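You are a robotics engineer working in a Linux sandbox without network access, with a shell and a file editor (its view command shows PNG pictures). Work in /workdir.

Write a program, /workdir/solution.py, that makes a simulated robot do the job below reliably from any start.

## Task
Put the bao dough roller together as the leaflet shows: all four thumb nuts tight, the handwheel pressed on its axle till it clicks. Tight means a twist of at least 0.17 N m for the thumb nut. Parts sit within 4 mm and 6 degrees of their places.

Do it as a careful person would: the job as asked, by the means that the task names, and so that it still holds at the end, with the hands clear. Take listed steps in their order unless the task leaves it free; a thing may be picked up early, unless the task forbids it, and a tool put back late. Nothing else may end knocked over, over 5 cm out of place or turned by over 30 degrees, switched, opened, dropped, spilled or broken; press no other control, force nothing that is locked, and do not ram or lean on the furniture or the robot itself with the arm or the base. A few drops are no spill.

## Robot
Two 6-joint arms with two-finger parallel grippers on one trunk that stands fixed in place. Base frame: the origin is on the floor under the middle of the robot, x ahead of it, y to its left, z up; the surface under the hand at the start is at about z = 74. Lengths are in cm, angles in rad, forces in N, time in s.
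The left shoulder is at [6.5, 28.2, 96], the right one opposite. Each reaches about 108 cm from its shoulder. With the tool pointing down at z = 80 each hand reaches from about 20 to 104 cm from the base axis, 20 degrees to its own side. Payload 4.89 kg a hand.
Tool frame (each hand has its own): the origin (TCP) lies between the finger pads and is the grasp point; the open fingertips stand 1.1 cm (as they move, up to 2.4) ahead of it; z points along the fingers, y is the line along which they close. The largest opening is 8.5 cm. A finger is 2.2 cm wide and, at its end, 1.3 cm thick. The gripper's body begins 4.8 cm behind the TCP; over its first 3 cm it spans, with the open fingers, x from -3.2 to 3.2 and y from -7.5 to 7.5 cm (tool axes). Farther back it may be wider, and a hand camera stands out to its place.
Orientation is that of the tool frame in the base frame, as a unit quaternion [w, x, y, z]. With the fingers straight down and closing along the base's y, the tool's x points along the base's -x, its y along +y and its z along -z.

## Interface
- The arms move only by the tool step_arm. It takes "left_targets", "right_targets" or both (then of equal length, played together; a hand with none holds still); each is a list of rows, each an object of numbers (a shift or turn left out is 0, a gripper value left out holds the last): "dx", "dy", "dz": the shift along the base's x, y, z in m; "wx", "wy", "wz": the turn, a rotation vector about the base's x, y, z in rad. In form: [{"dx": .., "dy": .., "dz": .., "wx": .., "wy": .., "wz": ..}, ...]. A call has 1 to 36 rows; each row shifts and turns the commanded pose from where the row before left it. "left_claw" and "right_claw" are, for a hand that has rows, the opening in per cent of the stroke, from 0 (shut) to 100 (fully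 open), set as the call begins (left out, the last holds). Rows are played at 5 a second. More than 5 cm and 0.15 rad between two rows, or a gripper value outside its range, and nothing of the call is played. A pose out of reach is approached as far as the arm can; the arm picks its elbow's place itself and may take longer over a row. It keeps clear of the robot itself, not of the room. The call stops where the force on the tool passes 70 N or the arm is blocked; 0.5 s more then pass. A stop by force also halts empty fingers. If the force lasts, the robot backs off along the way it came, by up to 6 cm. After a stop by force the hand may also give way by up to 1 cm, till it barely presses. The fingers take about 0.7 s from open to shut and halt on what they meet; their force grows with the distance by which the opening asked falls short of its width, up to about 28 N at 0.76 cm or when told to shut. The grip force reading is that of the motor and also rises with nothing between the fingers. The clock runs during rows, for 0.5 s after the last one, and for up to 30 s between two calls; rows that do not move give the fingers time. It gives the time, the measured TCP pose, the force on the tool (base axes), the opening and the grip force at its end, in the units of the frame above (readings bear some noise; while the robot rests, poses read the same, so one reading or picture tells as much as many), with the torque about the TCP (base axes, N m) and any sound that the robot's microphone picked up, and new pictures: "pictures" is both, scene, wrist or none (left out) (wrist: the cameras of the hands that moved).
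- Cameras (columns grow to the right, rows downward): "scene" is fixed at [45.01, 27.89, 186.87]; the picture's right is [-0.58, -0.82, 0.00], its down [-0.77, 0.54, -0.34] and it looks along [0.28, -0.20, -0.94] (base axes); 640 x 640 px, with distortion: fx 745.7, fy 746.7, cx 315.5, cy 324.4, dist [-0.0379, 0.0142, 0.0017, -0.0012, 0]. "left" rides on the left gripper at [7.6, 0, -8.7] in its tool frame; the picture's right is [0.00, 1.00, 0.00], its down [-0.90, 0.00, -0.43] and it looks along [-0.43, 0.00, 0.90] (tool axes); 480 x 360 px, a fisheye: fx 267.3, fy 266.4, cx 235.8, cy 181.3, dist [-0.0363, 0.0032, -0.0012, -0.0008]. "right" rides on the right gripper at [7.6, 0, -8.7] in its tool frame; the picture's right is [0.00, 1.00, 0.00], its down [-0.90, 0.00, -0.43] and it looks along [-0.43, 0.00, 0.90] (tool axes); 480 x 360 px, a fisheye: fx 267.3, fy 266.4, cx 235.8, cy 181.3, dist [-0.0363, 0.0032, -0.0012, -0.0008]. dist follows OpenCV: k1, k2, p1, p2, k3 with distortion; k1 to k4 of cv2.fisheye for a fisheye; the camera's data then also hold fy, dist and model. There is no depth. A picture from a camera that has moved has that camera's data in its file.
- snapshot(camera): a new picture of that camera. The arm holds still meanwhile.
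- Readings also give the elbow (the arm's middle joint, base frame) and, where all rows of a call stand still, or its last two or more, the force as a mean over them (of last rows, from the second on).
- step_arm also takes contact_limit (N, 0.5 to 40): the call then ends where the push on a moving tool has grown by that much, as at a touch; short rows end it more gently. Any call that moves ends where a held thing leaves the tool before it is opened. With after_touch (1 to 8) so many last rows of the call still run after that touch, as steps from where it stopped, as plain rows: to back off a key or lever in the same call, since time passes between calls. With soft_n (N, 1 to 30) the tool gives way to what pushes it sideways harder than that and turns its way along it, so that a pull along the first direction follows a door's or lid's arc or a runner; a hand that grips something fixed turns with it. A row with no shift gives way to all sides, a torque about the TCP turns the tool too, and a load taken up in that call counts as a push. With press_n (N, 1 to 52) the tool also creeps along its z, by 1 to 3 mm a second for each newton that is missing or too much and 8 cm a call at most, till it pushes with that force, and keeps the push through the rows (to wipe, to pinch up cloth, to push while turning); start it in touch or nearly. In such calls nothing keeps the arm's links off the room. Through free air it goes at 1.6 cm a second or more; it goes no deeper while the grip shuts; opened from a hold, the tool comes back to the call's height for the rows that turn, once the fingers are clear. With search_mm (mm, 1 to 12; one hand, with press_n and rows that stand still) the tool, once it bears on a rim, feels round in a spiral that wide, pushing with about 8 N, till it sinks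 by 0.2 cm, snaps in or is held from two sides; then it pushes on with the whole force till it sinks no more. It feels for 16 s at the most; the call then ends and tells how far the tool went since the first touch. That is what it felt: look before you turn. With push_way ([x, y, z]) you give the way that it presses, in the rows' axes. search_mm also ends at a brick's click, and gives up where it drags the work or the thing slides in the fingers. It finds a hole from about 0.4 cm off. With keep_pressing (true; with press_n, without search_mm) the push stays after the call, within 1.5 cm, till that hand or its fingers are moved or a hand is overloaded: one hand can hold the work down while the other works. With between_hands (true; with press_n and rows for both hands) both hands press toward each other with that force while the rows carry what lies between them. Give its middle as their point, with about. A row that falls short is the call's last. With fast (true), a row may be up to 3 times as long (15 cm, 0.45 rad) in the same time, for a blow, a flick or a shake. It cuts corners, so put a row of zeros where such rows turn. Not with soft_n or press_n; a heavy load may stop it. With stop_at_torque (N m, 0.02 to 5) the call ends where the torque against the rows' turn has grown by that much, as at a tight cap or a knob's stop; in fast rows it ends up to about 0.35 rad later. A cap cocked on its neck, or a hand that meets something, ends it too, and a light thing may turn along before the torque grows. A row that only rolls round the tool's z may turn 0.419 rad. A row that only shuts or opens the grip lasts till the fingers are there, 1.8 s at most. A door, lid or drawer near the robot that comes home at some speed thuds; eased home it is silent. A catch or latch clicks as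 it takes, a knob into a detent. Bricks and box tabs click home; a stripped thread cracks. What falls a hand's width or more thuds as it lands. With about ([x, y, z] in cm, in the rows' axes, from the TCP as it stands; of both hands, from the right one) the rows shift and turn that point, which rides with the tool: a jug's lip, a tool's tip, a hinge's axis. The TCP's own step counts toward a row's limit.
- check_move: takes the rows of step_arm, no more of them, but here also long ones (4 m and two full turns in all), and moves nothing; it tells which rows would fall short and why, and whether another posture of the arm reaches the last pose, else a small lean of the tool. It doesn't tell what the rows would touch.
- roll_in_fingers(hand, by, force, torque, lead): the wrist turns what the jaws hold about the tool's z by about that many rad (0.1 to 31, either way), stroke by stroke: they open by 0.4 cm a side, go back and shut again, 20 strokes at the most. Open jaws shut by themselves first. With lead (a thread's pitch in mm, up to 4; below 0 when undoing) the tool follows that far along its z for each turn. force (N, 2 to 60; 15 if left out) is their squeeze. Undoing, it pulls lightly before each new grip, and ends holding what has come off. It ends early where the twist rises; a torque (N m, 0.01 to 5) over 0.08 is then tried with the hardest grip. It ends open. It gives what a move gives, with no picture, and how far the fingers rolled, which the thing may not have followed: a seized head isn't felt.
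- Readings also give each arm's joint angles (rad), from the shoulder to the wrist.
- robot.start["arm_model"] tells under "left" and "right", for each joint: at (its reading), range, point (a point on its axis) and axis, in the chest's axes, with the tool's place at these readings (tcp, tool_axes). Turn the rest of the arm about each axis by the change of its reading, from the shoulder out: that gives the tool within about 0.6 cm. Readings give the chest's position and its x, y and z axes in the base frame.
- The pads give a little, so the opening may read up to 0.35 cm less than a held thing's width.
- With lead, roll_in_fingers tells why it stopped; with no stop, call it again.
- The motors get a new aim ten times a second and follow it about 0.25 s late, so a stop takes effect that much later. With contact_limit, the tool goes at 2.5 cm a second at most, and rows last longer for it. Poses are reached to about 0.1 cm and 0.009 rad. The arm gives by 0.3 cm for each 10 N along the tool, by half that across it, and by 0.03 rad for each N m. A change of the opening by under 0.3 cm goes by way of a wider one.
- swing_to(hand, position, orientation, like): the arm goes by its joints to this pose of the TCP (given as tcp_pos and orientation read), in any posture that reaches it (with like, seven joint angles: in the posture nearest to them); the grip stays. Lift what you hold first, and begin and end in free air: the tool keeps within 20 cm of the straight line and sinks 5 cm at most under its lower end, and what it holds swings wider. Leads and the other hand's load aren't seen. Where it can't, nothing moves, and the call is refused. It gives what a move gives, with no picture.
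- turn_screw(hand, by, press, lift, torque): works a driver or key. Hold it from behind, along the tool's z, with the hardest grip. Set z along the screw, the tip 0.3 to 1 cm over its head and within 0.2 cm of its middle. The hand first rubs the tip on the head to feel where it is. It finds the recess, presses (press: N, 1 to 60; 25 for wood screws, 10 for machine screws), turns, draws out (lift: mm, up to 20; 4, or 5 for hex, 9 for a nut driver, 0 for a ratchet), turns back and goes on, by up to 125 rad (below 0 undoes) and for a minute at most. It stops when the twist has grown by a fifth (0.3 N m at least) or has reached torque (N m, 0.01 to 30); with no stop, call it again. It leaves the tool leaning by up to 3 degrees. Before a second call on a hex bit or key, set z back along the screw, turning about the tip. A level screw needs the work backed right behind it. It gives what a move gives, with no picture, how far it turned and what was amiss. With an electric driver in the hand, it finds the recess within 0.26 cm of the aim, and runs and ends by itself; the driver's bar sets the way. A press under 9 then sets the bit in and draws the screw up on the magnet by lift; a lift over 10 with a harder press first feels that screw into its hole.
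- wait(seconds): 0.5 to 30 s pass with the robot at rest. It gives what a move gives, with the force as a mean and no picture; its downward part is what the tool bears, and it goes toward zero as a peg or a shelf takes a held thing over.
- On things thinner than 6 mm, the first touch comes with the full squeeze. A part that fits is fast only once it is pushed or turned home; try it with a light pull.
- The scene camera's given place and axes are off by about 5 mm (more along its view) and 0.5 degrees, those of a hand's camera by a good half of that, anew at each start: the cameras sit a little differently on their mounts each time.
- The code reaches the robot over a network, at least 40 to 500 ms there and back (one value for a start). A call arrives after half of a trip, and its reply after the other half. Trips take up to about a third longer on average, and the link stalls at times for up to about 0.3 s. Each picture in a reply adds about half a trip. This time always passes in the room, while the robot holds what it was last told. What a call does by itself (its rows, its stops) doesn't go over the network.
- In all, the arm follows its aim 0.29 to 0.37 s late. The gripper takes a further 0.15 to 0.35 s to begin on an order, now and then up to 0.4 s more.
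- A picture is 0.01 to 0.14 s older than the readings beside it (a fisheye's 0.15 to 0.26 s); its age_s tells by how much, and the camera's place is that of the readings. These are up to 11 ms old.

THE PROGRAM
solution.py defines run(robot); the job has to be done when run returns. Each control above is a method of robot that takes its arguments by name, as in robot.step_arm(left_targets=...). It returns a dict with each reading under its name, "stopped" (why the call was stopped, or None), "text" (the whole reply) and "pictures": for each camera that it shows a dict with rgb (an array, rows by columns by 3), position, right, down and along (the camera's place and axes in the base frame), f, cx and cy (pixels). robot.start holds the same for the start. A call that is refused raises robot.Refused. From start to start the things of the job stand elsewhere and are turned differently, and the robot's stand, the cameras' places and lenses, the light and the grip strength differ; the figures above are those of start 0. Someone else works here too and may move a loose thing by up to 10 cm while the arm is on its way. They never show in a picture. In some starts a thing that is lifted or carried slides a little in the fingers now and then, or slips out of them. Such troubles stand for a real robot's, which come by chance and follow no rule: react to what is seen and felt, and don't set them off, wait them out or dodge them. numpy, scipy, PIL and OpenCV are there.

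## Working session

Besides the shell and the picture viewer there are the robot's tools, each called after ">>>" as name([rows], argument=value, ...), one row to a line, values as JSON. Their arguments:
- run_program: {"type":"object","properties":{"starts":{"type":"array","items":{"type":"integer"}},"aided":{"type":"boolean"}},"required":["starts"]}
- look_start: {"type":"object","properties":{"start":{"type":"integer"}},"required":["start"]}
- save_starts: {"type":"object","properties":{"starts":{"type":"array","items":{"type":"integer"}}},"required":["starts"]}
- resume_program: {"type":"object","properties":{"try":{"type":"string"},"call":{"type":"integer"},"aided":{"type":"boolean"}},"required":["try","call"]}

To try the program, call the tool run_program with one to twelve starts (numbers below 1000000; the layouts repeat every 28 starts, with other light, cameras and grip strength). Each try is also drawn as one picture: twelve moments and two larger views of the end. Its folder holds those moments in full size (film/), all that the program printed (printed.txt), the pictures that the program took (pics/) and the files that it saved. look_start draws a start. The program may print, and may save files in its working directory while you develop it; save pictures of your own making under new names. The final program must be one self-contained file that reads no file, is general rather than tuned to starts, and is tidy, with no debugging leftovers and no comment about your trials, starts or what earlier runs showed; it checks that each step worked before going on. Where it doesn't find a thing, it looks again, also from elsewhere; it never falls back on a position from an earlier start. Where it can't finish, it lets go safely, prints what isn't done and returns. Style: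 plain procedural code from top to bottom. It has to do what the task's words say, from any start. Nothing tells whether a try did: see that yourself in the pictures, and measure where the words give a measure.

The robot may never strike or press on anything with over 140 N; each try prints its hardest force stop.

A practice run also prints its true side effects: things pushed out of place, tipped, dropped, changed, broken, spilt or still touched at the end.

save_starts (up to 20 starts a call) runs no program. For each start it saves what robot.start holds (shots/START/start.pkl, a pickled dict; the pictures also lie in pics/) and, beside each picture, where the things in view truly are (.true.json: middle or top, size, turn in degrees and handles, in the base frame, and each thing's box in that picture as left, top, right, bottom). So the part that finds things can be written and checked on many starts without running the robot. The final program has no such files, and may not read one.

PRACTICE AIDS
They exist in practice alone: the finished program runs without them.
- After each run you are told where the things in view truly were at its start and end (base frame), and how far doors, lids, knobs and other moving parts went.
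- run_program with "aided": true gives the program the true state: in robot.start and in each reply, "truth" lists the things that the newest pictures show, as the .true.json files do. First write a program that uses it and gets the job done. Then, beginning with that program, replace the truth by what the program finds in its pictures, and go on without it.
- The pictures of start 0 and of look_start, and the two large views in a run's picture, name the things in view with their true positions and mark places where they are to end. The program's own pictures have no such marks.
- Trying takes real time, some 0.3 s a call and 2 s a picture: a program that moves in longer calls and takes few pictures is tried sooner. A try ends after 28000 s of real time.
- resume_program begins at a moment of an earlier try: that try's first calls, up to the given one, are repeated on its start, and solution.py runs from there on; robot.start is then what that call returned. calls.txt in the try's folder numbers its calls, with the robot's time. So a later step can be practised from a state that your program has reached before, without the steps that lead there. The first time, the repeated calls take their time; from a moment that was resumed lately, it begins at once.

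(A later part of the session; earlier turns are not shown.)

```bash
cd /workdir; wc -l src/*; grep -n "def can_rest" -A28 src/c2_find.py
```

```text
  147 src/a_geom.py
  151 src/b_parts.py
  224 src/c2_find.py
  177 src/c_vision.py
   93 src/d_motion.py
  270 src/e_plan.py
  173 src/f_look.py
  367 src/g_act.py
 1602 total
155:def can_rest(name, pose, others):
156-    """Whether a thing at this pose would touch the table or one of the others without being sunk in them."""
157-    points = corners(name, pose) + 0.25 * Z
158-    gaps, low = gap_to(others, points), points[:, 2].min() - TABLE
159-    return low > -0.2 and np.mean(gaps == 0) < 0.25 and (
160-        min(low, gaps.min()) < 0.9
161-        or any(gap_to([thing_at(name, pose)], corners(t["name"], t["pose"])).min() < 0.7 for t in others))
162-
163-
164-def likeliest(name, poses, views, leeway, others):
165-    """Fit the thing from each pose. Gives each result and its share of edges found, those that explain most first."""
166-    results = []
167-    for pose in poses:
168-        pose, support = fit(SHAPES[name], pose, views, leeway, others, shift(middle(name, pose)))
169-        support *= can_rest(name, pose, others)
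170-        count = sum(len(visible_edges(view, SHAPES[name], pose, others)) for view in views)
171-        results.append(((support - 0.3) * count, pose, support))
172-        dev.log("      tried", name, middle(name, pose), pose[2, :3], round(support, 2), count, round(results[-1][0]), level=2)  #dev
173-    return [result[1:] for result in sorted(results, key=lambda result: -result[0])]
174-
175-
176-def crank_turns(name, pose):
177-    """The pose, and for the handwheel the same with its crank anywhere round."""
178-    return [pose @ turn(k * np.pi / 6 * Z) for k in range(12 if name == "handwheel" else 1)]
179-
180-
181-def flips(name, pose):
182-    """The poses that may be taken for this one: turned over about the thing's middle or about its lowest layer."""
183-    poses = [pose @ shift(pivot) @ turn(np.pi * axis) @ shift(-pivot)
```

```bash
cd /workdir; cat src/a_geom.py src/b_parts.py
```

```text
from functools import cache
from itertools import islice, product

import cv2
import numpy as np
from scipy.ndimage import maximum_filter1d
from scipy.spatial.transform import Rotation

X, Y, Z = np.eye(3)


# ---------------------------------------------------------------- poses (4 x 4, cm)

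def shift(*p):
    T = np.eye(4)
    T[:3, 3] = np.ravel(p)
    return T


def turn(vector):
    T = np.eye(4)
    T[:3, :3] = cv2.Rodrigues(np.array(vector, float))[0]
    return T


def inv(T):
    return np.linalg.inv(T)


def carry(T, points):
    return np.asarray(points, float) @ T[:3, :3].T + T[:3, 3]


def rotvec(T):
    return Rotation.from_matrix(T[:3, :3]).as_rotvec()


def nudge(step):
    """The pose of a small shift (step[:3]) and turn (step[3:])."""
    return shift(step[:3]) @ turn(step[3:])


def length(v):
    return np.linalg.norm(v, axis=-1)


def unit(v):
    return v / (length(v)[..., None] + 1e-12)


def tilt_of(cosine):
    return np.arccos(np.clip(cosine, -1, 1))


# ---------------------------------------------------------------- shapes

# An edge sample is a point, a direction and a kind: plain, a crease that may be faint, or rounded off.
CREASE, ROUNDED = np.eye(7)[6], 2 * np.eye(7)[6]


def box(centre, size):
    return np.array(centre, float), np.array(size, float) / 2, None


def rod(centre, axis, diameter, long):
    half = np.full(3, diameter / 2)
    half[axis] = long / 2
    return np.array(centre, float), half, axis


def line(a, b, spacing=0.25):
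    a, b = np.array(a, float), np.array(b, float)
    n = max(1, int(length(b - a) / spacing + 0.37))
    points = a + np.outer((np.arange(n) + 0.5) / n, b - a)
    return np.hstack([points, np.tile(unit(b - a), (n, 1)), np.zeros((n, 1))])


def ring(centre, axis, diameter, n=24):
    angle = np.arange(n)[:, None] * 2 * np.pi / n
    a, b = np.delete(np.eye(3), axis, 0)
    points = centre + diameter / 2 * (np.cos(angle) * a + np.sin(angle) * b)
    return np.hstack([points, np.cos(angle) * b - np.sin(angle) * a, np.zeros((n, 1))])


def rims(solid, spacing=0.25):
    """The sharp edges of a box or a rod."""
    centre, half, axis = solid
    edges = []
    if axis is None:
        for k in range(3):
            a, b, c = np.roll(np.diag(half), k, 0)
            edges += [line(centre + s * b + t * c - a, centre + s * b + t * c + a, spacing)
                      for s in (-1, 1) for t in (-1, 1)]
    else:
        along, diameter = half[axis] * np.eye(3)[axis], 2 * half[axis - 1]
        edges = [ring(centre + s * along, axis, diameter, int(10 * diameter + 6.37)) for s in (-1, 1)]
    return np.vstack(edges) + CREASE


def rectangle(centre, size):
    corners = [centre + np.array([s * size[0], t * size[1], 0]) / 2 for s, t in ((-1, -1), (1, -1), (1, 1), (-1, 1))]
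    return np.vstack([line(corners[k - 1], corners[k]) for k in range(4)])


def outline(shape, eye):
    """All edge samples of a shape, with the flanks of its rods as seen from the eye."""
    edges = [shape["edges"]]
    for centre, half, axis in shape["solids"]:
        if axis is not None:
            along, radius = np.eye(3)[axis], half[axis - 1]
            toward = (eye - centre) * (1 - along)
            if length(toward) > 1.5 * radius:
                sine = radius / length(toward)
                for side in (-1, 1):
                    flank = centre + radius * (sine * unit(toward)
                                               + side * np.sqrt(1 - sine ** 2) * np.cross(along, unit(toward)))
                    edges.append(line(flank - half * along, flank + half * along))
    return np.vstack(edges)


def hidden(solids, points, eye, grow=-0.03):
    """Which of the points the solids hide from the eye."""
    ray = eye - points + 1e-9
    out = np.zeros(len(points), bool)
    for centre, half, axis in solids:
        q, half = points - centre, half + grow
        t1, t2 = (-half - q) / ray, (half - q) / ray
        enter, leave = np.minimum(t1, t2).max(1), np.maximum(t1, t2).min(1)
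        if axis is not None:
            flat_q, flat_ray = np.delete(q, axis, 1), np.delete(ray, axis, 1)
            a, b = (flat_ray ** 2).sum(1), (flat_q * flat_ray).sum(1)
            root = np.sqrt(np.maximum(b * b - a * ((flat_q ** 2).sum(1) - half[axis - 1] ** 2), 0))
            enter, leave = np.maximum(enter, (-b - root) / a), np.minimum(leave, (-b + root) / a)
        out |= (leave > np.maximum(enter, 0)) & (enter < 1)
    return out


def distance(solids, points):
    """Each point's distance from the nearest of the solids; 0 inside."""
    columns = points.reshape(-1, 3).T.copy()
    nearest = np.full(columns.shape[1], np.inf)
    for centre, half, axis in solids:
        q = np.abs(columns - centre[:, None])
        if axis is not None:
            q[axis - 1], q[axis - 2] = np.hypot(q[axis - 1], q[axis - 2]), 0
        nearest = np.minimum(nearest, (np.maximum(q - half[:, None], 0) ** 2).sum(0))
    return np.sqrt(nearest).reshape(points.shape[:-1])


# ---------------------------------------------------------------- the gripper

# The hand camera's pose in the tool's frame by its drawing; the true one is measured at each start.
MOUNT = nudge(np.array([7.63, 0, -8.68, -0.3487, -0.3487, 1.5415]))


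def tip_length(gap):
    """How far the fingertips stand ahead of the TCP at this opening."""
    return np.interp(gap, [0, 1.2, 2.45, 3.83, 5.52, 6.83, 8.52], [2.38, 2.43, 2.40, 2.28, 2.02, 1.67, 1.08])


def fingers(gap):
    tip = tip_length(gap)
    return [solid for side in (-1, 1) for solid in (box((0, side * (gap / 2 + 0.375), tip - 0.3), (2.2, 0.75, 0.6)),
                                                    box((0, side * (gap / 2 + 0.65), tip - 2.45), (2.2, 1.3, 3.7)),
                                                    box((0, side * (gap / 2 + 1.5), tip - 5.0), (3, 3, 2)))]


def blinds(gap):
    """What of the gripper stands in its own camera's view."""
    return fingers(gap) + [box((0, 0, -7.1), (4.4, 8, 4.6))] + [box((0, y, -6.3), (2.8, 1.6, 5.8)) for y in (-6.7, 6.7)]


@cache
def hand_shape(gap):
    """The fingers with their links, the gripper's body, the camera with its bracket, and the wrist."""
    end = np.interp(gap, [1, 3.4, 7.3], [0.4, 1.0, 2.7])
    solids = fingers(gap) + [box((0, side * (gap / 2 + 2.95), -end - 3), (1.8, 1.6, 6)) for side in (-1, 1)]
    solids += [box((0, 0, -6.4), (6.4, 10, 3.2)), box((8.05, 0, -9.95), (3.5, 3.6, 3.3)),
               box((0.5, 0, -10.3), (12, 3.6, 4)), box((0, 0, -17), (7.6, 7.6, 18))]
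    return solids, np.vstack([rims(solid, 0.5)[:, :3] for solid in solids])


# ---------------------------------------------------------------- the things
# Each is drawn as it sits in the finished roller, with its origin under its middle:
# x runs from the feed shelf to the dough tray, y to the left, z up.

TABLE = 74.0
BENCH = np.array([(-20, -52, 0), (38, 48, 0)])    # corners of the free table top, from the base that is screwed to it
STUDS = [(u, v) for v in (7, -7) for u in (-2.4, 2.4)]
STUD_TOP = 11.6


def shape_of(colour, solids, marks=(), plain=None):
    """solids make up the body; the edges are those of the first plain of them and the marks."""
    return {"colour": colour, "solids": solids, "edges": np.vstack([*map(rims, solids[:plain]), *marks]),
            "frame": np.vstack([rims(solid)[:, :3] for solid in solids])}


def base_shape():
    plate = box((0.3, 0, 0.5), (22.6, 17.6, 0.5))
    posts = [box((-7.1, v, 2.65), (4.1, 1.05, 3.8)) for v in (-5, 5)]
    pins = [rod((-7.1, v, 5.25), 2, 0.55, 1.3) for v in (-5, 5)]
    studs = [rod((u, v, 6.1), 2, 0.77, 10.7) for u, v in STUDS]
    rails = [((7.48, s * 5.93, 1.5), (3.8, 0.34)) for s in (-1, 1)]
    rails += [((7.48 + s * 3.69, 0, 1.5), (0.34, 7)) for s in (-1, 1)]
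    tabs = [((8, s * 9.9, 0.37), (2.3, 2.05)) for s in (-1, 1)]
    low = [box((c[0], c[1], c[2] / 2), (*size, c[2])) for c, size in rails + tabs]
    marks = [rectangle(*r) for r in rails + tabs] + [ring((u, v, STUD_TOP), 2, 0.6, 12) for u, v in STUDS]
    return shape_of("red", [plate] + posts + pins + studs + low, marks, plain=3)


def block_shape(colour, height, grooves):
    """grooves: the heights of the faces that have a half-round bearing."""
    marks = [ring((u, 0, z), 2, 0.95) for u in (-2.4, 2.4) for z in (0, height)]
    for z in grooves:
        marks += [line((u, -0.8, z), (u, 0.8, z), 0.2) for u in (-0.5, 0.5)]
        for v in (-0.8, 0.8):
            arc = ring((0, v, z), 1, 1.0)
            marks.append(arc[(arc[:, 2] > 0.1) & (arc[:, 2] < height - 0.1)])
    shape = shape_of(colour, [box((0, 0, height / 2), (6.6, 1.6, height))], marks)
    edges = shape["edges"]
    cut = (np.abs(edges[:, 0]) < 0.5) & (edges[:, 6] > 0) & np.isin(edges[:, 2].round(2), grooves)
    return {**shape, "edges": edges[~cut]}


def tray_shape():
    """Its corners are round, so only the straight parts of its edges are drawn."""
    solids, marks = [box((0, 0, 0.17), (6.2, 10.6, 0.24))], []
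    for s in (-1, 1):
        solids += [box((s * 3.18, 0, 1.27), (0.22, 10.5, 1.8)), box((0, s * 5.38, 1.27), (6.2, 0.22, 1.8))]
        for inset, z, kind in ((0, 0.37, ROUNDED), (0, 2.19, ROUNDED), (0.23, 2.19, CREASE), (0.48, 0.42, CREASE)):
            marks += [line((s * (3.3 - inset), -4.9, z), (s * (3.3 - inset), 4.9, z)) + kind,
                      line((-2.7, s * (5.5 - inset), z), (2.7, s * (5.5 - inset), z)) + kind]
    return shape_of("blue", solids, marks, plain=0)


def roller_solids(right_end, x=0.0, z=1.8):
    return [rod((x, 0, z), 1, 3.6, 11.8), rod((x, (8.2 - right_end) / 2, z), 1, 0.98, 8.2 + right_end)]


REST = box((0, 0, 0.25), (11.6, 13.8, 0.5))
SHAPES = {
    "base": base_shape(),
    "leaflet": shape_of("pale", [box((14.85, 0, -0.1), (29.7, 42, 0.2))]),
    "full rest": shape_of("wood", [REST] + roller_solids(8.2, -3.3, 2.3) + roller_solids(8.2, 3.3, 2.3)),
    "rest": shape_of("wood", [REST] + [box((0, v, 0.9), (11, 1.0, 0.9)) for v in (-4.8, 4.8)], plain=1),
    "dough tray": tray_shape(),
    "feed shelf": shape_of("grey", [box((0, 0, 0.2), (7.2, 12, 0.4))]
                           + [box((0, v, 1), (7.2, 0.3, 2)) for v in (-5.85, 5.85)],
                           [ring((0, v, z), 2, 0.75) for v in (-5, 5) for z in (0, 0.4)]),
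    "brass block": block_shape("gold", 2.6, [2.6]),
    "white block": block_shape("pale", 4.0, [0, 4.0]),
    "black block": block_shape("dark", 2.4, [0]),
    "wooden roller": shape_of("wood", roller_solids(8.2)),
    "steel roller": shape_of("grey", roller_solids(10.6)),
    "finger guard": shape_of("pale", [box((0, 0, 0.2), (6.6, 16, 0.4)), box((0, 0, 1.15), (1.3, 4.9, 1.5))],
                             [ring((u, v, z), 2, 0.96) for u, v in STUDS for z in (0, 0.4)]),
    "thumb nut": shape_of("gold", [rod((0, 0, 0.84), 2, 2.12, 1.04), rod((0, 0, 0.16), 2, 1.9, 0.32)],
                          [ring(1.36 * Z, 2, 2.12) + CREASE, ring(1.42 * Z, 2, 0.8),
                           ring(0 * Z, 2, 1.92) + CREASE, ring(0 * Z, 2, 0.92)], plain=0),
    "handwheel": shape_of("red", [rod((0, 0, 0.85), 2, 5.6, 1.6), rod((1.75, 0, 2.9), 2, 1.36, 2.5)]),
}


def thing_at(name, pose):
    return {**SHAPES[name], "name": name, "pose": pose, "fitted": False, "disturbed": False}


def corners(name, pose):
    return carry(pose, SHAPES[name]["frame"])


def middle(name, pose):
    points = corners(name, pose)
    return (points.min(0) + points.max(0)) / 2


def grounded(name, pose):
    """The pose shifted so that the thing has its middle over the origin and its lowest point at height 0."""
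    return shift(*-middle(name, pose)[:2], -corners(name, pose)[:, 2].min()) @ pose


def upright_lies(name):
    """A part stands on the table; a roller may also lie on its rest."""
    return [np.eye(4)] + [shift(0, 0, 0.5)] * ("roller" in name)


@cache
def fallen_lies(name):
    """The ways in which a part may lie or lean after a fall, without those that look alike."""
    most = 45 if "roller" in name else 90 if name == "white block" else 180
    lies = []
    for tilt in np.radians(np.arange(0, most + 1, 15)):
        n = 2 * int(4 * np.sin(tilt) + 0.9) or 0.5
        headings = {"thumb nut": [0], "wooden roller": [0], "steel roller": [0, np.pi],
                    "handwheel": np.arange(2 * n) * np.pi / n}.get(name, np.arange(n) * np.pi / n)
        lies += [grounded(name, turn(tilt * np.array([np.cos(a), np.sin(a), 0]))) for a in headings]
    return lies
```

```bash
cd /workdir; cat src/c_vision.py src/c2_find.py
```

```text
# ---------------------------------------------------------------- pictures

def make_view(picture, tool_pose, mount, gap):
    """A hand camera's picture with the camera's pose and with what the fingers leave clear of it."""
    view = {"image": cv2.GaussianBlur(picture["rgb"].astype(np.float32), (0, 0), 0.6),
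            "focal": np.array([picture["f"], picture["fy"]]), "centre": np.array([picture["cx"], picture["cy"]]),
            "dist": picture["dist"], "pose": tool_pose @ mount, "tool": tool_pose, "fingers": blinds(gap)}
    view["rgb"] = picture["rgb"]  #dev
    height, width = view["image"].shape[:2]
    clear = in_picture(view, np.stack(np.meshgrid(np.arange(width), np.arange(height)), -1)).astype(np.uint8)
    for centre, half, _ in view["fingers"]:
        rim = carry(tool_pose, rims((centre, half + 0.15, None), 1.0)[:, :3])
        cv2.fillConvexPoly(clear, cv2.convexHull(project(view, rim).astype(np.int32)), 0)
    view["clear"], view["unexplained"] = clear, np.ones_like(clear)
    pixels = view["image"][clear > 0][::7]
    view["table colour"] = np.median(pixels[np.ptp(pixels, axis=1) < 0.3 * pixels.max(1)], axis=0)
    return view


def project(view, points):
    """Pixels of base-frame points in a hand camera's fisheye picture."""
    p = (points - view["pose"][:3, 3]) @ view["pose"][:3, :3]
    radius = np.hypot(p[..., 0], p[..., 1]) + 1e-9
    angle = np.minimum(np.arctan2(radius, p[..., 2]), 1.4)
    bent = angle * np.polyval([*view["dist"][::-1], 1], angle ** 2) / radius
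    return p[..., :2] * bent[..., None] * view["focal"] + view["centre"]


def sample(image, pixels):
    """The image at pixels of the shape (rows, columns, 2)."""
    return cv2.remap(image, pixels.astype(np.float32), None, cv2.INTER_LINEAR, borderMode=cv2.BORDER_REPLICATE)


def in_picture(view, pixels):
    height, width = view["image"].shape[:2]
    inside = (pixels > 4).all(-1) & (pixels < [width - 5, height - 5]).all(-1)
    return inside & (length(pixels - view["centre"]) < view["focal"][0])


def in_sight(view, points, others):
    """Which points lie in the picture, behind neither the fingers nor the other things."""
    eye = view["pose"][:3, 3]
    pixels = project(view, points)
    seen = in_picture(view, pixels)
    seen[seen] = view["unexplained"][tuple(pixels[seen].round().astype(int).T[::-1])] > 0
    for solids, pose, grow in [(view["fingers"], view["tool"], 0.08)] + [(t["solids"], t["pose"], 0) for t in others]:
        back = inv(pose)
        seen &= ~hidden(solids, carry(back, points), carry(back, eye), grow)
    return seen


def visible_edges(view, shape, pose, others):
    """The shape's edge samples that the view should show, thinned out, less creases that are round or crowd a contour."""
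    eye = carry(inv(pose), view["pose"][:3, 3])
    edges = outline(shape, eye)
    edges = edges[~hidden(shape["solids"], edges[:, :3], eye)]
    edges = edges[in_sight(view, carry(pose, edges[:, :3]), others)]
    points = edges[:, :3]
    crease = edges[:, 6] > 0
    crease &= hidden(shape["solids"], points, points + 0.4 * unit(points - eye), -0.005)
    pixels = project(view, carry(pose, points))
    along = unit(project(view, carry(pose, points + 0.01 * edges[:, 3:6])) - pixels)
    crowded = ((length(pixels[crease, None] - pixels[~crease]) < 4.5)
               & (np.abs(along[crease] @ along[~crease].T) > 0.9)).any(1)
    keep = np.delete(np.arange(len(edges)), np.flatnonzero(crease)[crowded | (edges[crease, 6] > 1)])
    return edges[keep[np.unique(pixels[keep] // 2.5 @ [1, 1000], return_index=True)[1]]]


def without(things, view):
    """The view less the edges of these things, the leaflet's print, the nuts' knurls and all beyond the table."""
    unexplained = np.ones_like(view["clear"])
    for thing in things:
        if thing["name"] == "base":
            rim = carry(thing["pose"], rectangle(BENCH.mean(0), BENCH[1] - BENCH[0] - 1.2)[:, :3])
            unexplained &= cv2.fillPoly(np.zeros_like(unexplained), [project(view, rim).astype(np.int32)], 1)
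        edges = visible_edges(view, thing, thing["pose"], [t for t in things if t is not thing])
        ends = [project(view, carry(thing["pose"], edges[:, :3] + s * edges[:, 3:6])) for s in (-0.15, 0.15)]
        cv2.polylines(unexplained, list(np.stack(ends, 1).round().astype(np.int32)), False, 0, 3)
        border = {"leaflet": 30, "thumb nut": 6}.get(thing["name"])
        if border:
            hull = cv2.convexHull(project(view, corners(thing["name"], thing["pose"])).astype(np.int32))
            cv2.fillConvexPoly(unexplained, hull, 0)
            cv2.polylines(unexplained, [hull], True, 0, border)
    return {**view, "unexplained": unexplained}


def edge_profiles(view, edges, pose, reach):
    """Look across each edge sample, up to reach pixels, for the picture's edges.

    Gives the samples' points, how their pixel moves across the edge with the point,
    and for each half pixel across the contrast of an edge that lies there, and its exact offset.
    """
    points = carry(pose, edges[:, :3])
    pixels = project(view, points)
    slope = np.stack([project(view, points + 0.01 * a) - pixels for a in (X, Y, Z)], -1) / 0.01
    along = unit(np.einsum("nij,nj->ni", slope, edges[:, 3:6] @ pose[:3, :3].T))
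    across = along[:, ::-1] * [1, -1]
    steps = np.arange(-reach - 0.5, reach + 0.6, 0.5)
    probe = pixels[:, None] + steps[:, None] * across[:, None]
    change = [sum(sample(view["image"], probe + s * along[:, None] + d * across[:, None]) for s in (-1, 0, 1))
              for d in (-0.6, 0.6)]
    contrast = length(change[1] - change[0]) / (change[0].mean((1, 2))[:, None] + 90)
    before, top, after = contrast[:, :-2], contrast[:, 1:-1], contrast[:, 2:]
    offsets = steps[1:-1] + 0.25 * np.clip((after - before) / (2 * top - before - after + 1e-9), -1, 1)
    return points, np.einsum("ni,nij->nj", across, slope), top * ((top >= before) & (top > after)), offsets


def strength_of(contrast):
    return np.clip((contrast - 0.02) / 0.06, 0, 1)


def match_edges(view, edges, pose, reach):
    """As edge_profiles, but with only the likeliest edge of each sample: its offset and its strength from 0 to 1."""
    points, slope, contrast, offsets = edge_profiles(view, edges, pose, reach)
    best = np.arange(len(points)), (contrast * np.exp(-(offsets / reach) ** 2)).argmax(1)
    return points, slope, offsets[best], strength_of(contrast[best])


def leverage(pose, points, slope):
    """How the matched edges move in the picture as the pose shifts along and turns about its own axes."""
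    slope = slope @ pose[:3, :3]
    return np.hstack([slope, np.cross(carry(inv(pose), points), slope)])


def solve(J, offset, strength, reach, stiffness, moved):
    """The step that best explains the offsets, wrong matches aside, and the share of edges that it explains."""
    step = np.zeros(J.shape[1])
    for _ in range(4):
        weighted = J.T * strength / (1 + ((offset - J @ step) / (0.25 * reach)) ** 2) ** 2 / reach
        step = np.linalg.solve(weighted @ J + np.diag(stiffness), weighted @ offset - stiffness * moved)
    return step, float(np.mean(strength * np.exp(-(offset - J @ step) ** 2)))


def scan(J, contrast, leeway):
    """Of many steps within the leeway, the one that puts most edge samples on edges."""
    merit = strength_of(contrast) + np.minimum(contrast, 0.3)
    middle, rows = merit.shape[1] // 2, np.arange(len(J))
    merit = np.max([np.roll(merit, k, 1) * np.exp(-(k / 3) ** 2) for k in range(-4, 5)], 0)
    merit[:, [0, -1]] = 0
    draws = np.random.default_rng(0).normal(size=(3, 1500, 6))
    best = np.zeros((1, 6))
    for draw, spread in zip(draws, (1, 0.25, 0.1)):
        tried = np.vstack([best, best[np.arange(len(draw)) % len(best)] + spread * draw])
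        cells = np.clip(2 * (tried * leeway) @ J.T + middle + 0.5, 0, 2 * middle).astype(int)
        best = tried[np.argsort(0.01 * length(tried * (leeway > 1e-4)) ** 2 - merit[rows, cells].mean(1))[:30]]
    return best[0] * leeway


def fit(shape, pose, views, leeway, others=(), axes=None):
    """Move the pose till the shape's edges lie on those of the pictures.

    leeway: how far it may move along and about each of the axes (a frame; level and at its origin if left out).
    Gives the pose and the share of its edges that were found.
    """
    start = shift(pose[:3, 3]) if axes is None else axes
    frame, own, leeway = start, inv(start) @ pose, np.array(leeway) + 1e-5
    for k, reach in enumerate((30, 4, 3, 2, 2, 2)):
        pose = frame @ own
        if k < 2:
            edges = [visible_edges(view, shape, pose, others) for view in views]
        if sum(len(e) for e in edges) < 12:
            return pose, 0.0
        if k == 0:
            every = sum(len(e) for e in edges) // 500 + 1
            found = [edge_profiles(view, e[::every], pose, reach) for view, e in zip(views, edges) if len(e)]
            points, slope, contrast, _ = map(np.concatenate, zip(*found))
            step = scan(leverage(frame, points, slope), contrast, leeway)
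        else:
            found = [match_edges(view, e, pose, reach) for view, e in zip(views, edges) if len(e)]
            points, slope, offset, strength = map(np.concatenate, zip(*found))
            moved = inv(start) @ frame
            step, support = solve(leverage(frame, points, slope), offset, strength, reach, leeway ** -2,
                                  np.r_[moved[:3, 3], rotvec(moved)])
        frame = frame @ nudge(step)
    return frame @ own, support


def calibrate(views, base):
    """Fit the base's pose and the camera's true place on its mount to views from all sides."""
    shape, correction = SHAPES["base"], np.eye(4)
    stiffness = 1 / np.array([3, 3, 1e-3, 1e-5, 1e-5, 0.2] + [0.4] * 3 + [0.006] * 3) ** 2
    for reach in (14, 14, 10, 10, 7, 7, 5, 4, 3, 3, 2, 2, 2):
        found = []
        for view in views:
            view = {**view, "pose": view["pose"] @ correction}
            edges = visible_edges(view, shape, base, ())
            if len(edges):
                points, slope, offset, strength = match_edges(view, edges, base, reach)
                J = [leverage(pose, points, sign * slope) for pose, sign in ((base, 1), (view["pose"], -1))]
                found.append((np.hstack(J), offset, strength))
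        J, offset, strength = map(np.concatenate, zip(*found))
        moved = np.r_[np.zeros(6), correction[:3, 3], rotvec(correction)]
        step, support = solve(J, offset, strength, reach, stiffness, moved)
        base, correction = base @ nudge(step[:6]), correction @ nudge(step[6:])
    return base, correction, support


# ---------------------------------------------------------------- finding things on the table

CELL, LEVEL, MARGIN = 0.25, 0.7, 13
AHEAD = np.array([(54.0, -55.0), (112.0, 55.0)])
ON_TABLE = (0.35, 0.35, 0, 0, 0, 0.06)
TUMBLED = (0.4, 0.4, 0.4, 0.1, 0.1, 0.08)
COLOURS = ("red", "blue", "gold", "wood", "dark", "pale", "grey")


def colour_maps(image, table_colour):
    """How much each pixel is of each of the COLOURS, from 0 to 1; the table counts as grey."""
    red, green, blue = np.moveaxis(np.log((image + 6) / (table_colour + 6)), -1, 0)
    warm, yellow, light = red - green, green - blue, (red + green + blue) / 3
    plain = 1 - (np.hypot(warm, yellow) - 0.15) / 0.15
    maps = [(warm - 0.35) / 0.25,
            (blue - red - 0.3) / 0.25,
            np.minimum((yellow - 0.3) / 0.25, (0.7 - warm) / 0.2),
            np.minimum((yellow - 0.15) / 0.15, (0.6 - warm) / 0.2),
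            np.minimum((-light - 0.35) / 0.35, plain + 1),
            np.minimum((light + 0.15) / 0.3, plain),
            np.minimum((light + 0.9) / 0.3, plain)]
    return np.clip(np.stack(maps, -1), 0, 1).astype(np.float32)


def plan_view(views, low, high, height, doubt):
    """The plane at this height from above, averaged over the views: edges by 8 directions, then COLOURS; 0 to 250.

    doubt: the weight of seeing nothing, which dims what only a slanting view shows.
    """
    xs, ys = (np.arange(low[k], high[k], CELL) for k in (0, 1))
    points = np.stack(np.broadcast_arrays(xs[:, None], ys, TABLE + height), -1)
    total = np.zeros((len(xs), len(ys), 8 + len(COLOURS)), np.float32)
    weights = np.full((len(xs), len(ys), 1), doubt, np.float32)
    angles = np.arange(8, dtype=np.float32) * np.pi / 4
    for view in views:
        pixels = project(view, points).astype(np.float32)
        steep = np.clip(unit(view["pose"][:3, 3] - points)[..., 2:], 0, 1).astype(np.float32)
        usable = view["clear"] * view["unexplained"]
        weight = sample(usable, pixels)[..., None] * steep ** 4
        image = sample(view["image"], pixels)
        gx, gy = (cv2.Sobel(image, -1, *d) / (4 * image.mean(-1, keepdims=True) + 120) for d in ((0, 1), (1, 0)))
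        a, b = (gx * gx - gy * gy).sum(-1, keepdims=True), (2 * gx * gy).sum(-1, keepdims=True)
        size = np.hypot(a, b) + 1e-9
        aligned = np.maximum((a * np.cos(angles) + b * np.sin(angles)) / size, 0) ** 2
        aligned *= sample(cv2.erode(usable, np.ones((7, 7))), pixels)[..., None]
        edges = cv2.dilate(aligned * np.clip((np.sqrt(size) - 0.03) / 0.12, 0, 1), np.ones((3, 3)))
        total += weight * np.dstack([edges, colour_maps(image, view["table colour"])])
        weights += weight
    return (250 * total / weights).astype(np.uint8)


def stencil(shape, lie, top):
    """The edges from above of a shape that lies on the table in this way, and points of its upper and lower sides."""
    back = inv(lie)
    eye = carry(back, 1000 * Z)
    edges = outline(shape, eye)
    edges = edges[~hidden(shape["solids"], edges[:, :3] + 0.5 * back[:3, 2], eye, 0.03)]
    points, along = carry(lie, edges[:, :3]), edges[:, 3:6] @ lie[:3, :3].T
    keep = np.flatnonzero((np.abs(along[:, 2]) < 0.9) & (points[:, 2] < top))
    keep = keep[::len(keep) // 120 + 1]
    span = length(points[keep, :2]).max(initial=1)
    grid = np.linspace(-span, span, 48)
    columns = np.stack(np.meshgrid(grid, grid, np.arange(top, 0, -0.15), indexing="ij"), -1)
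    inside = distance(shape["solids"], carry(back, columns)) < 0.05
    covered = inside.any(-1) & ~inside[..., 0]
    inner = cv2.erode(covered.astype(np.uint8), np.ones((3, 3)))[covered]
    some = np.argsort(np.random.default_rng(0).random(len(inner)) - inner)[:24]
    columns, inside, rows = columns[covered][some], inside[covered][some], np.arange(len(some))
    upper, lower = columns[rows, inside.argmax(-1)], columns[rows, -1 - inside[:, ::-1].argmax(-1)]
    return points[keep], np.arctan2(along[keep, 0], -along[keep, 1]), upper, lower, span


def gap_to(things, points):
    """Each point's distance from the nearest of the things."""
    gaps = [distance(t["solids"], carry(inv(t["pose"]), points)) for t in things]
    return np.min([np.full(len(points), 99.0)] + gaps, 0)


def search_area(views, low, high, beneath=()):
    """Plan views of a part of the table at all heights, and the heights of the things that something may lie on."""
    views, corner = [without(beneath, view) for view in views], np.array([*low - MARGIN, TABLE])
    outlines = [carry(t["pose"], rims(solid)[:, :3]) - corner for t in beneath for solid in t["solids"]]
    top, doubt = (7.5 + STUD_TOP, 0.25) if beneath else (7.5, 0.02)
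    maps = np.stack([plan_view(views, low - MARGIN, high + MARGIN, z, doubt) for z in np.arange(0, top, LEVEL)])
    ground = np.zeros(maps.shape[1:3], np.float32)
    for points in sorted(outlines, key=lambda points: points[:, 2].max()):
        hull = cv2.convexHull((points[:, 1::-1] / CELL).round().astype(np.int32))
        cv2.fillConvexPoly(ground, hull, min(points[:, 2].max(), STUD_TOP))
    grounds = [cv2.morphologyEx(ground, way, np.ones((5, 5))) for way in (cv2.MORPH_OPEN, cv2.MORPH_DILATE)]
    spots = np.stack(np.meshgrid(*(np.arange(low[k], high[k], 2 * CELL) for k in (0, 1)), TABLE), -1).reshape(-1, 3)
    return {"views": views, "corner": corner, "maps": maps, "grounds": grounds[:1 + bool(beneath)], "spots": spots}


def share_of(colour, area, points):
    """How much these points of the area are of this colour."""
    rows, columns, levels = ((points - area["corner"]) / [CELL, CELL, LEVEL]).round().astype(int).T
    return area["maps"][levels, rows, columns, 8 + COLOURS.index(colour)].mean() / 250


def candidates(shape, lie, yaws, area, spots, count):
    """The likeliest scores and poses of the shape at these spots of the area, turned by up to yaws."""
    points, normals, upper, lower, span = stencil(shape, lie, min(12.4, LEVEL * len(area["maps"]) - 1))
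    maps, n = area["maps"], len(upper)
    if n < 4 or len(points) < 8:
        return []
    points = np.vstack([upper, points])
    _, rows, columns, channels = maps.shape
    starts = ((spots - area["corner"])[:, :2] / CELL).round().astype(int) @ [columns, 1]
    levels = (points[:, 2] / LEVEL).round().astype(int)
    best = np.zeros((len(spots), 3))
    for yaw, ground in product(np.linspace(-yaws, yaws, int(yaws * (3.2 * min(span, 12) + 2.5)) + 1), area["grounds"]):
        cells = (carry(turn(yaw * Z), points)[:, :2] / CELL).round().astype(int) @ [columns, 1]
        channel = np.r_[[8 + COLOURS.index(shape["colour"])] * n, ((normals + yaw) * 8 / np.pi).round().astype(int) % 8]
        index = (levels * rows * columns + cells) * channels + channel
        rest = np.zeros(len(spots))
        if ground.any():
            rest = (ground.take(starts[:, None] + cells[:n], mode="clip") - lower[:, 2]).max(1).clip(0)
        at = (starts + (rest / LEVEL).round().astype(int) * rows * columns)[:, None] * channels
        colour = maps.take(at + index[:n], mode="clip").mean(1) / 250
        likely = np.flatnonzero(colour > 0.3)
        score = colour[likely] * maps.take(at[likely] + index[n:], mode="clip").mean(1) / 250
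        better = score > best[likely, 0]
        best[likely[better]] = np.c_[score, rest[likely], np.full(len(likely), yaw)][better]
    found = []
    while len(found) < count and best[:, 0].max(initial=0) > 0.1:
        k = best[:, 0].argmax()
        score, rest, yaw = best[k]
        found.append((score, shift(spots[k] + rest * Z) @ turn(yaw * Z) @ lie))
        best[length(spots - spots[k]) < 1.2] = 0
    return found


def can_rest(name, pose, others):
    """Whether a thing at this pose would touch the table or one of the others without being sunk in them."""
    points = corners(name, pose) + 0.25 * Z
    gaps, low = gap_to(others, points), points[:, 2].min() - TABLE
    return low > -0.2 and np.mean(gaps == 0) < 0.25 and (
        min(low, gaps.min()) < 0.9
        or any(gap_to([thing_at(name, pose)], corners(t["name"], t["pose"])).min() < 0.7 for t in others))


def likeliest(name, poses, views, leeway, others):
    """Fit the thing from each pose. Gives each result and its share of edges found, those that explain most first."""
    results = []
    for pose in poses:
        pose, support = fit(SHAPES[name], pose, views, leeway, others, shift(middle(name, pose)))
        support *= can_rest(name, pose, others)
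        count = sum(len(visible_edges(view, SHAPES[name], pose, others)) for view in views)
        results.append(((support - 0.3) * count, pose, support))
        dev.log("      tried", name, middle(name, pose), pose[2, :3], round(support, 2), count, round(results[-1][0]), level=2)  #dev
    return [result[1:] for result in sorted(results, key=lambda result: -result[0])]


def crank_turns(name, pose):
    """The pose, and for the handwheel the same with its crank anywhere round."""
    return [pose @ turn(k * np.pi / 6 * Z) for k in range(12 if name == "handwheel" else 1)]


def flips(name, pose):
    """The poses that may be taken for this one: turned over about the thing's middle or about its lowest layer."""
    poses = [pose @ shift(pivot) @ turn(np.pi * axis) @ shift(-pivot)
             for pivot, axis in [*product([middle(name, np.eye(4))], (X, Y, Z)), (0.2 * Z, X)]]
    return [pose for pose in poses if pose[2, 2] > min(lie[2, 2] for lie in fallen_lies(name)) - 0.1]


def find(name, area, taken, lies=None, yaws=None):
    """The upright thing of this name that fits the area's pictures best, apart from the taken things, or None."""
    shape, best, merit = SHAPES[name], None, 0
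    spots = area["spots"][gap_to(taken, area["spots"] + 0.4 * Z) > 0.6]
    yaws = yaws or (np.pi if name in ("handwheel", "steel roller") else np.pi / 2)
    for lie in lies or upright_lies(name):
        for score, pose in candidates(shape, lie, yaws, area, spots, 4):
            pose, support = fit(shape, pose, area["views"], ON_TABLE, taken)
            dev.log("    candidate", name, pose[:2, 3], round(score, 2), round(support, 2), level=2)  #dev
            if support > 0.42 and support * score > merit:
                best, merit = pose, support * score
    if best is None:
        return None
    return thing_at(name, likeliest(name, crank_turns(name, best), area["views"], ON_TABLE, taken)[0][0])


def find_fallen(name, area, taken, guesses):
    """The part of this name in whatever way it lies in the area or at one of the guesses, or None."""
    views = area["views"]
    shaded = {**SHAPES[name], "colour": SHAPES[name]["colour"].replace("pale", "grey")}
    found = [c for lie in fallen_lies(name) for c in candidates(shaded, lie, np.pi, area, area["spots"], 2)]
    poses = guesses + [pose for _, pose in sorted(found, key=lambda c: -c[0])[:70]]
    if not poses:
        return None
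    poses = [other for pose, _ in likeliest(name, poses, views, TUMBLED, taken)[:3]
             for other in crank_turns(name, pose) + flips(name, pose)]
    pose, support = likeliest(name, poses, views, TUMBLED, taken)[0]
    dev.log("    fallen", name, middle(name, pose), "up", pose[2, :3], round(support, 2), dev.err(thing_at(name, pose)))  #dev
    if corners(name, pose)[:, 2].min() < TABLE + 0.3:
        pose = shift(*middle(name, pose)[:2], TABLE) @ grounded(name, pose)
    level = shift(*pose[:2, 3], TABLE) @ turn(np.arctan2(pose[1, 0], pose[0, 0]) * Z)
    level, level_support = likeliest(name, [level @ lie for lie in upright_lies(name)], views, ON_TABLE, taken)[0]
    off = np.abs(corners(name, pose) - corners(name, level))[:, 2].max()
    dev.log("    level", round(off, 2), round(level_support, 2), level=1.5)  #dev
    if off < 0.33 or (off < 0.9 and level_support > support - 0.15):
        pose = level
    return thing_at(name, pose) if support > 0.47 else None
```

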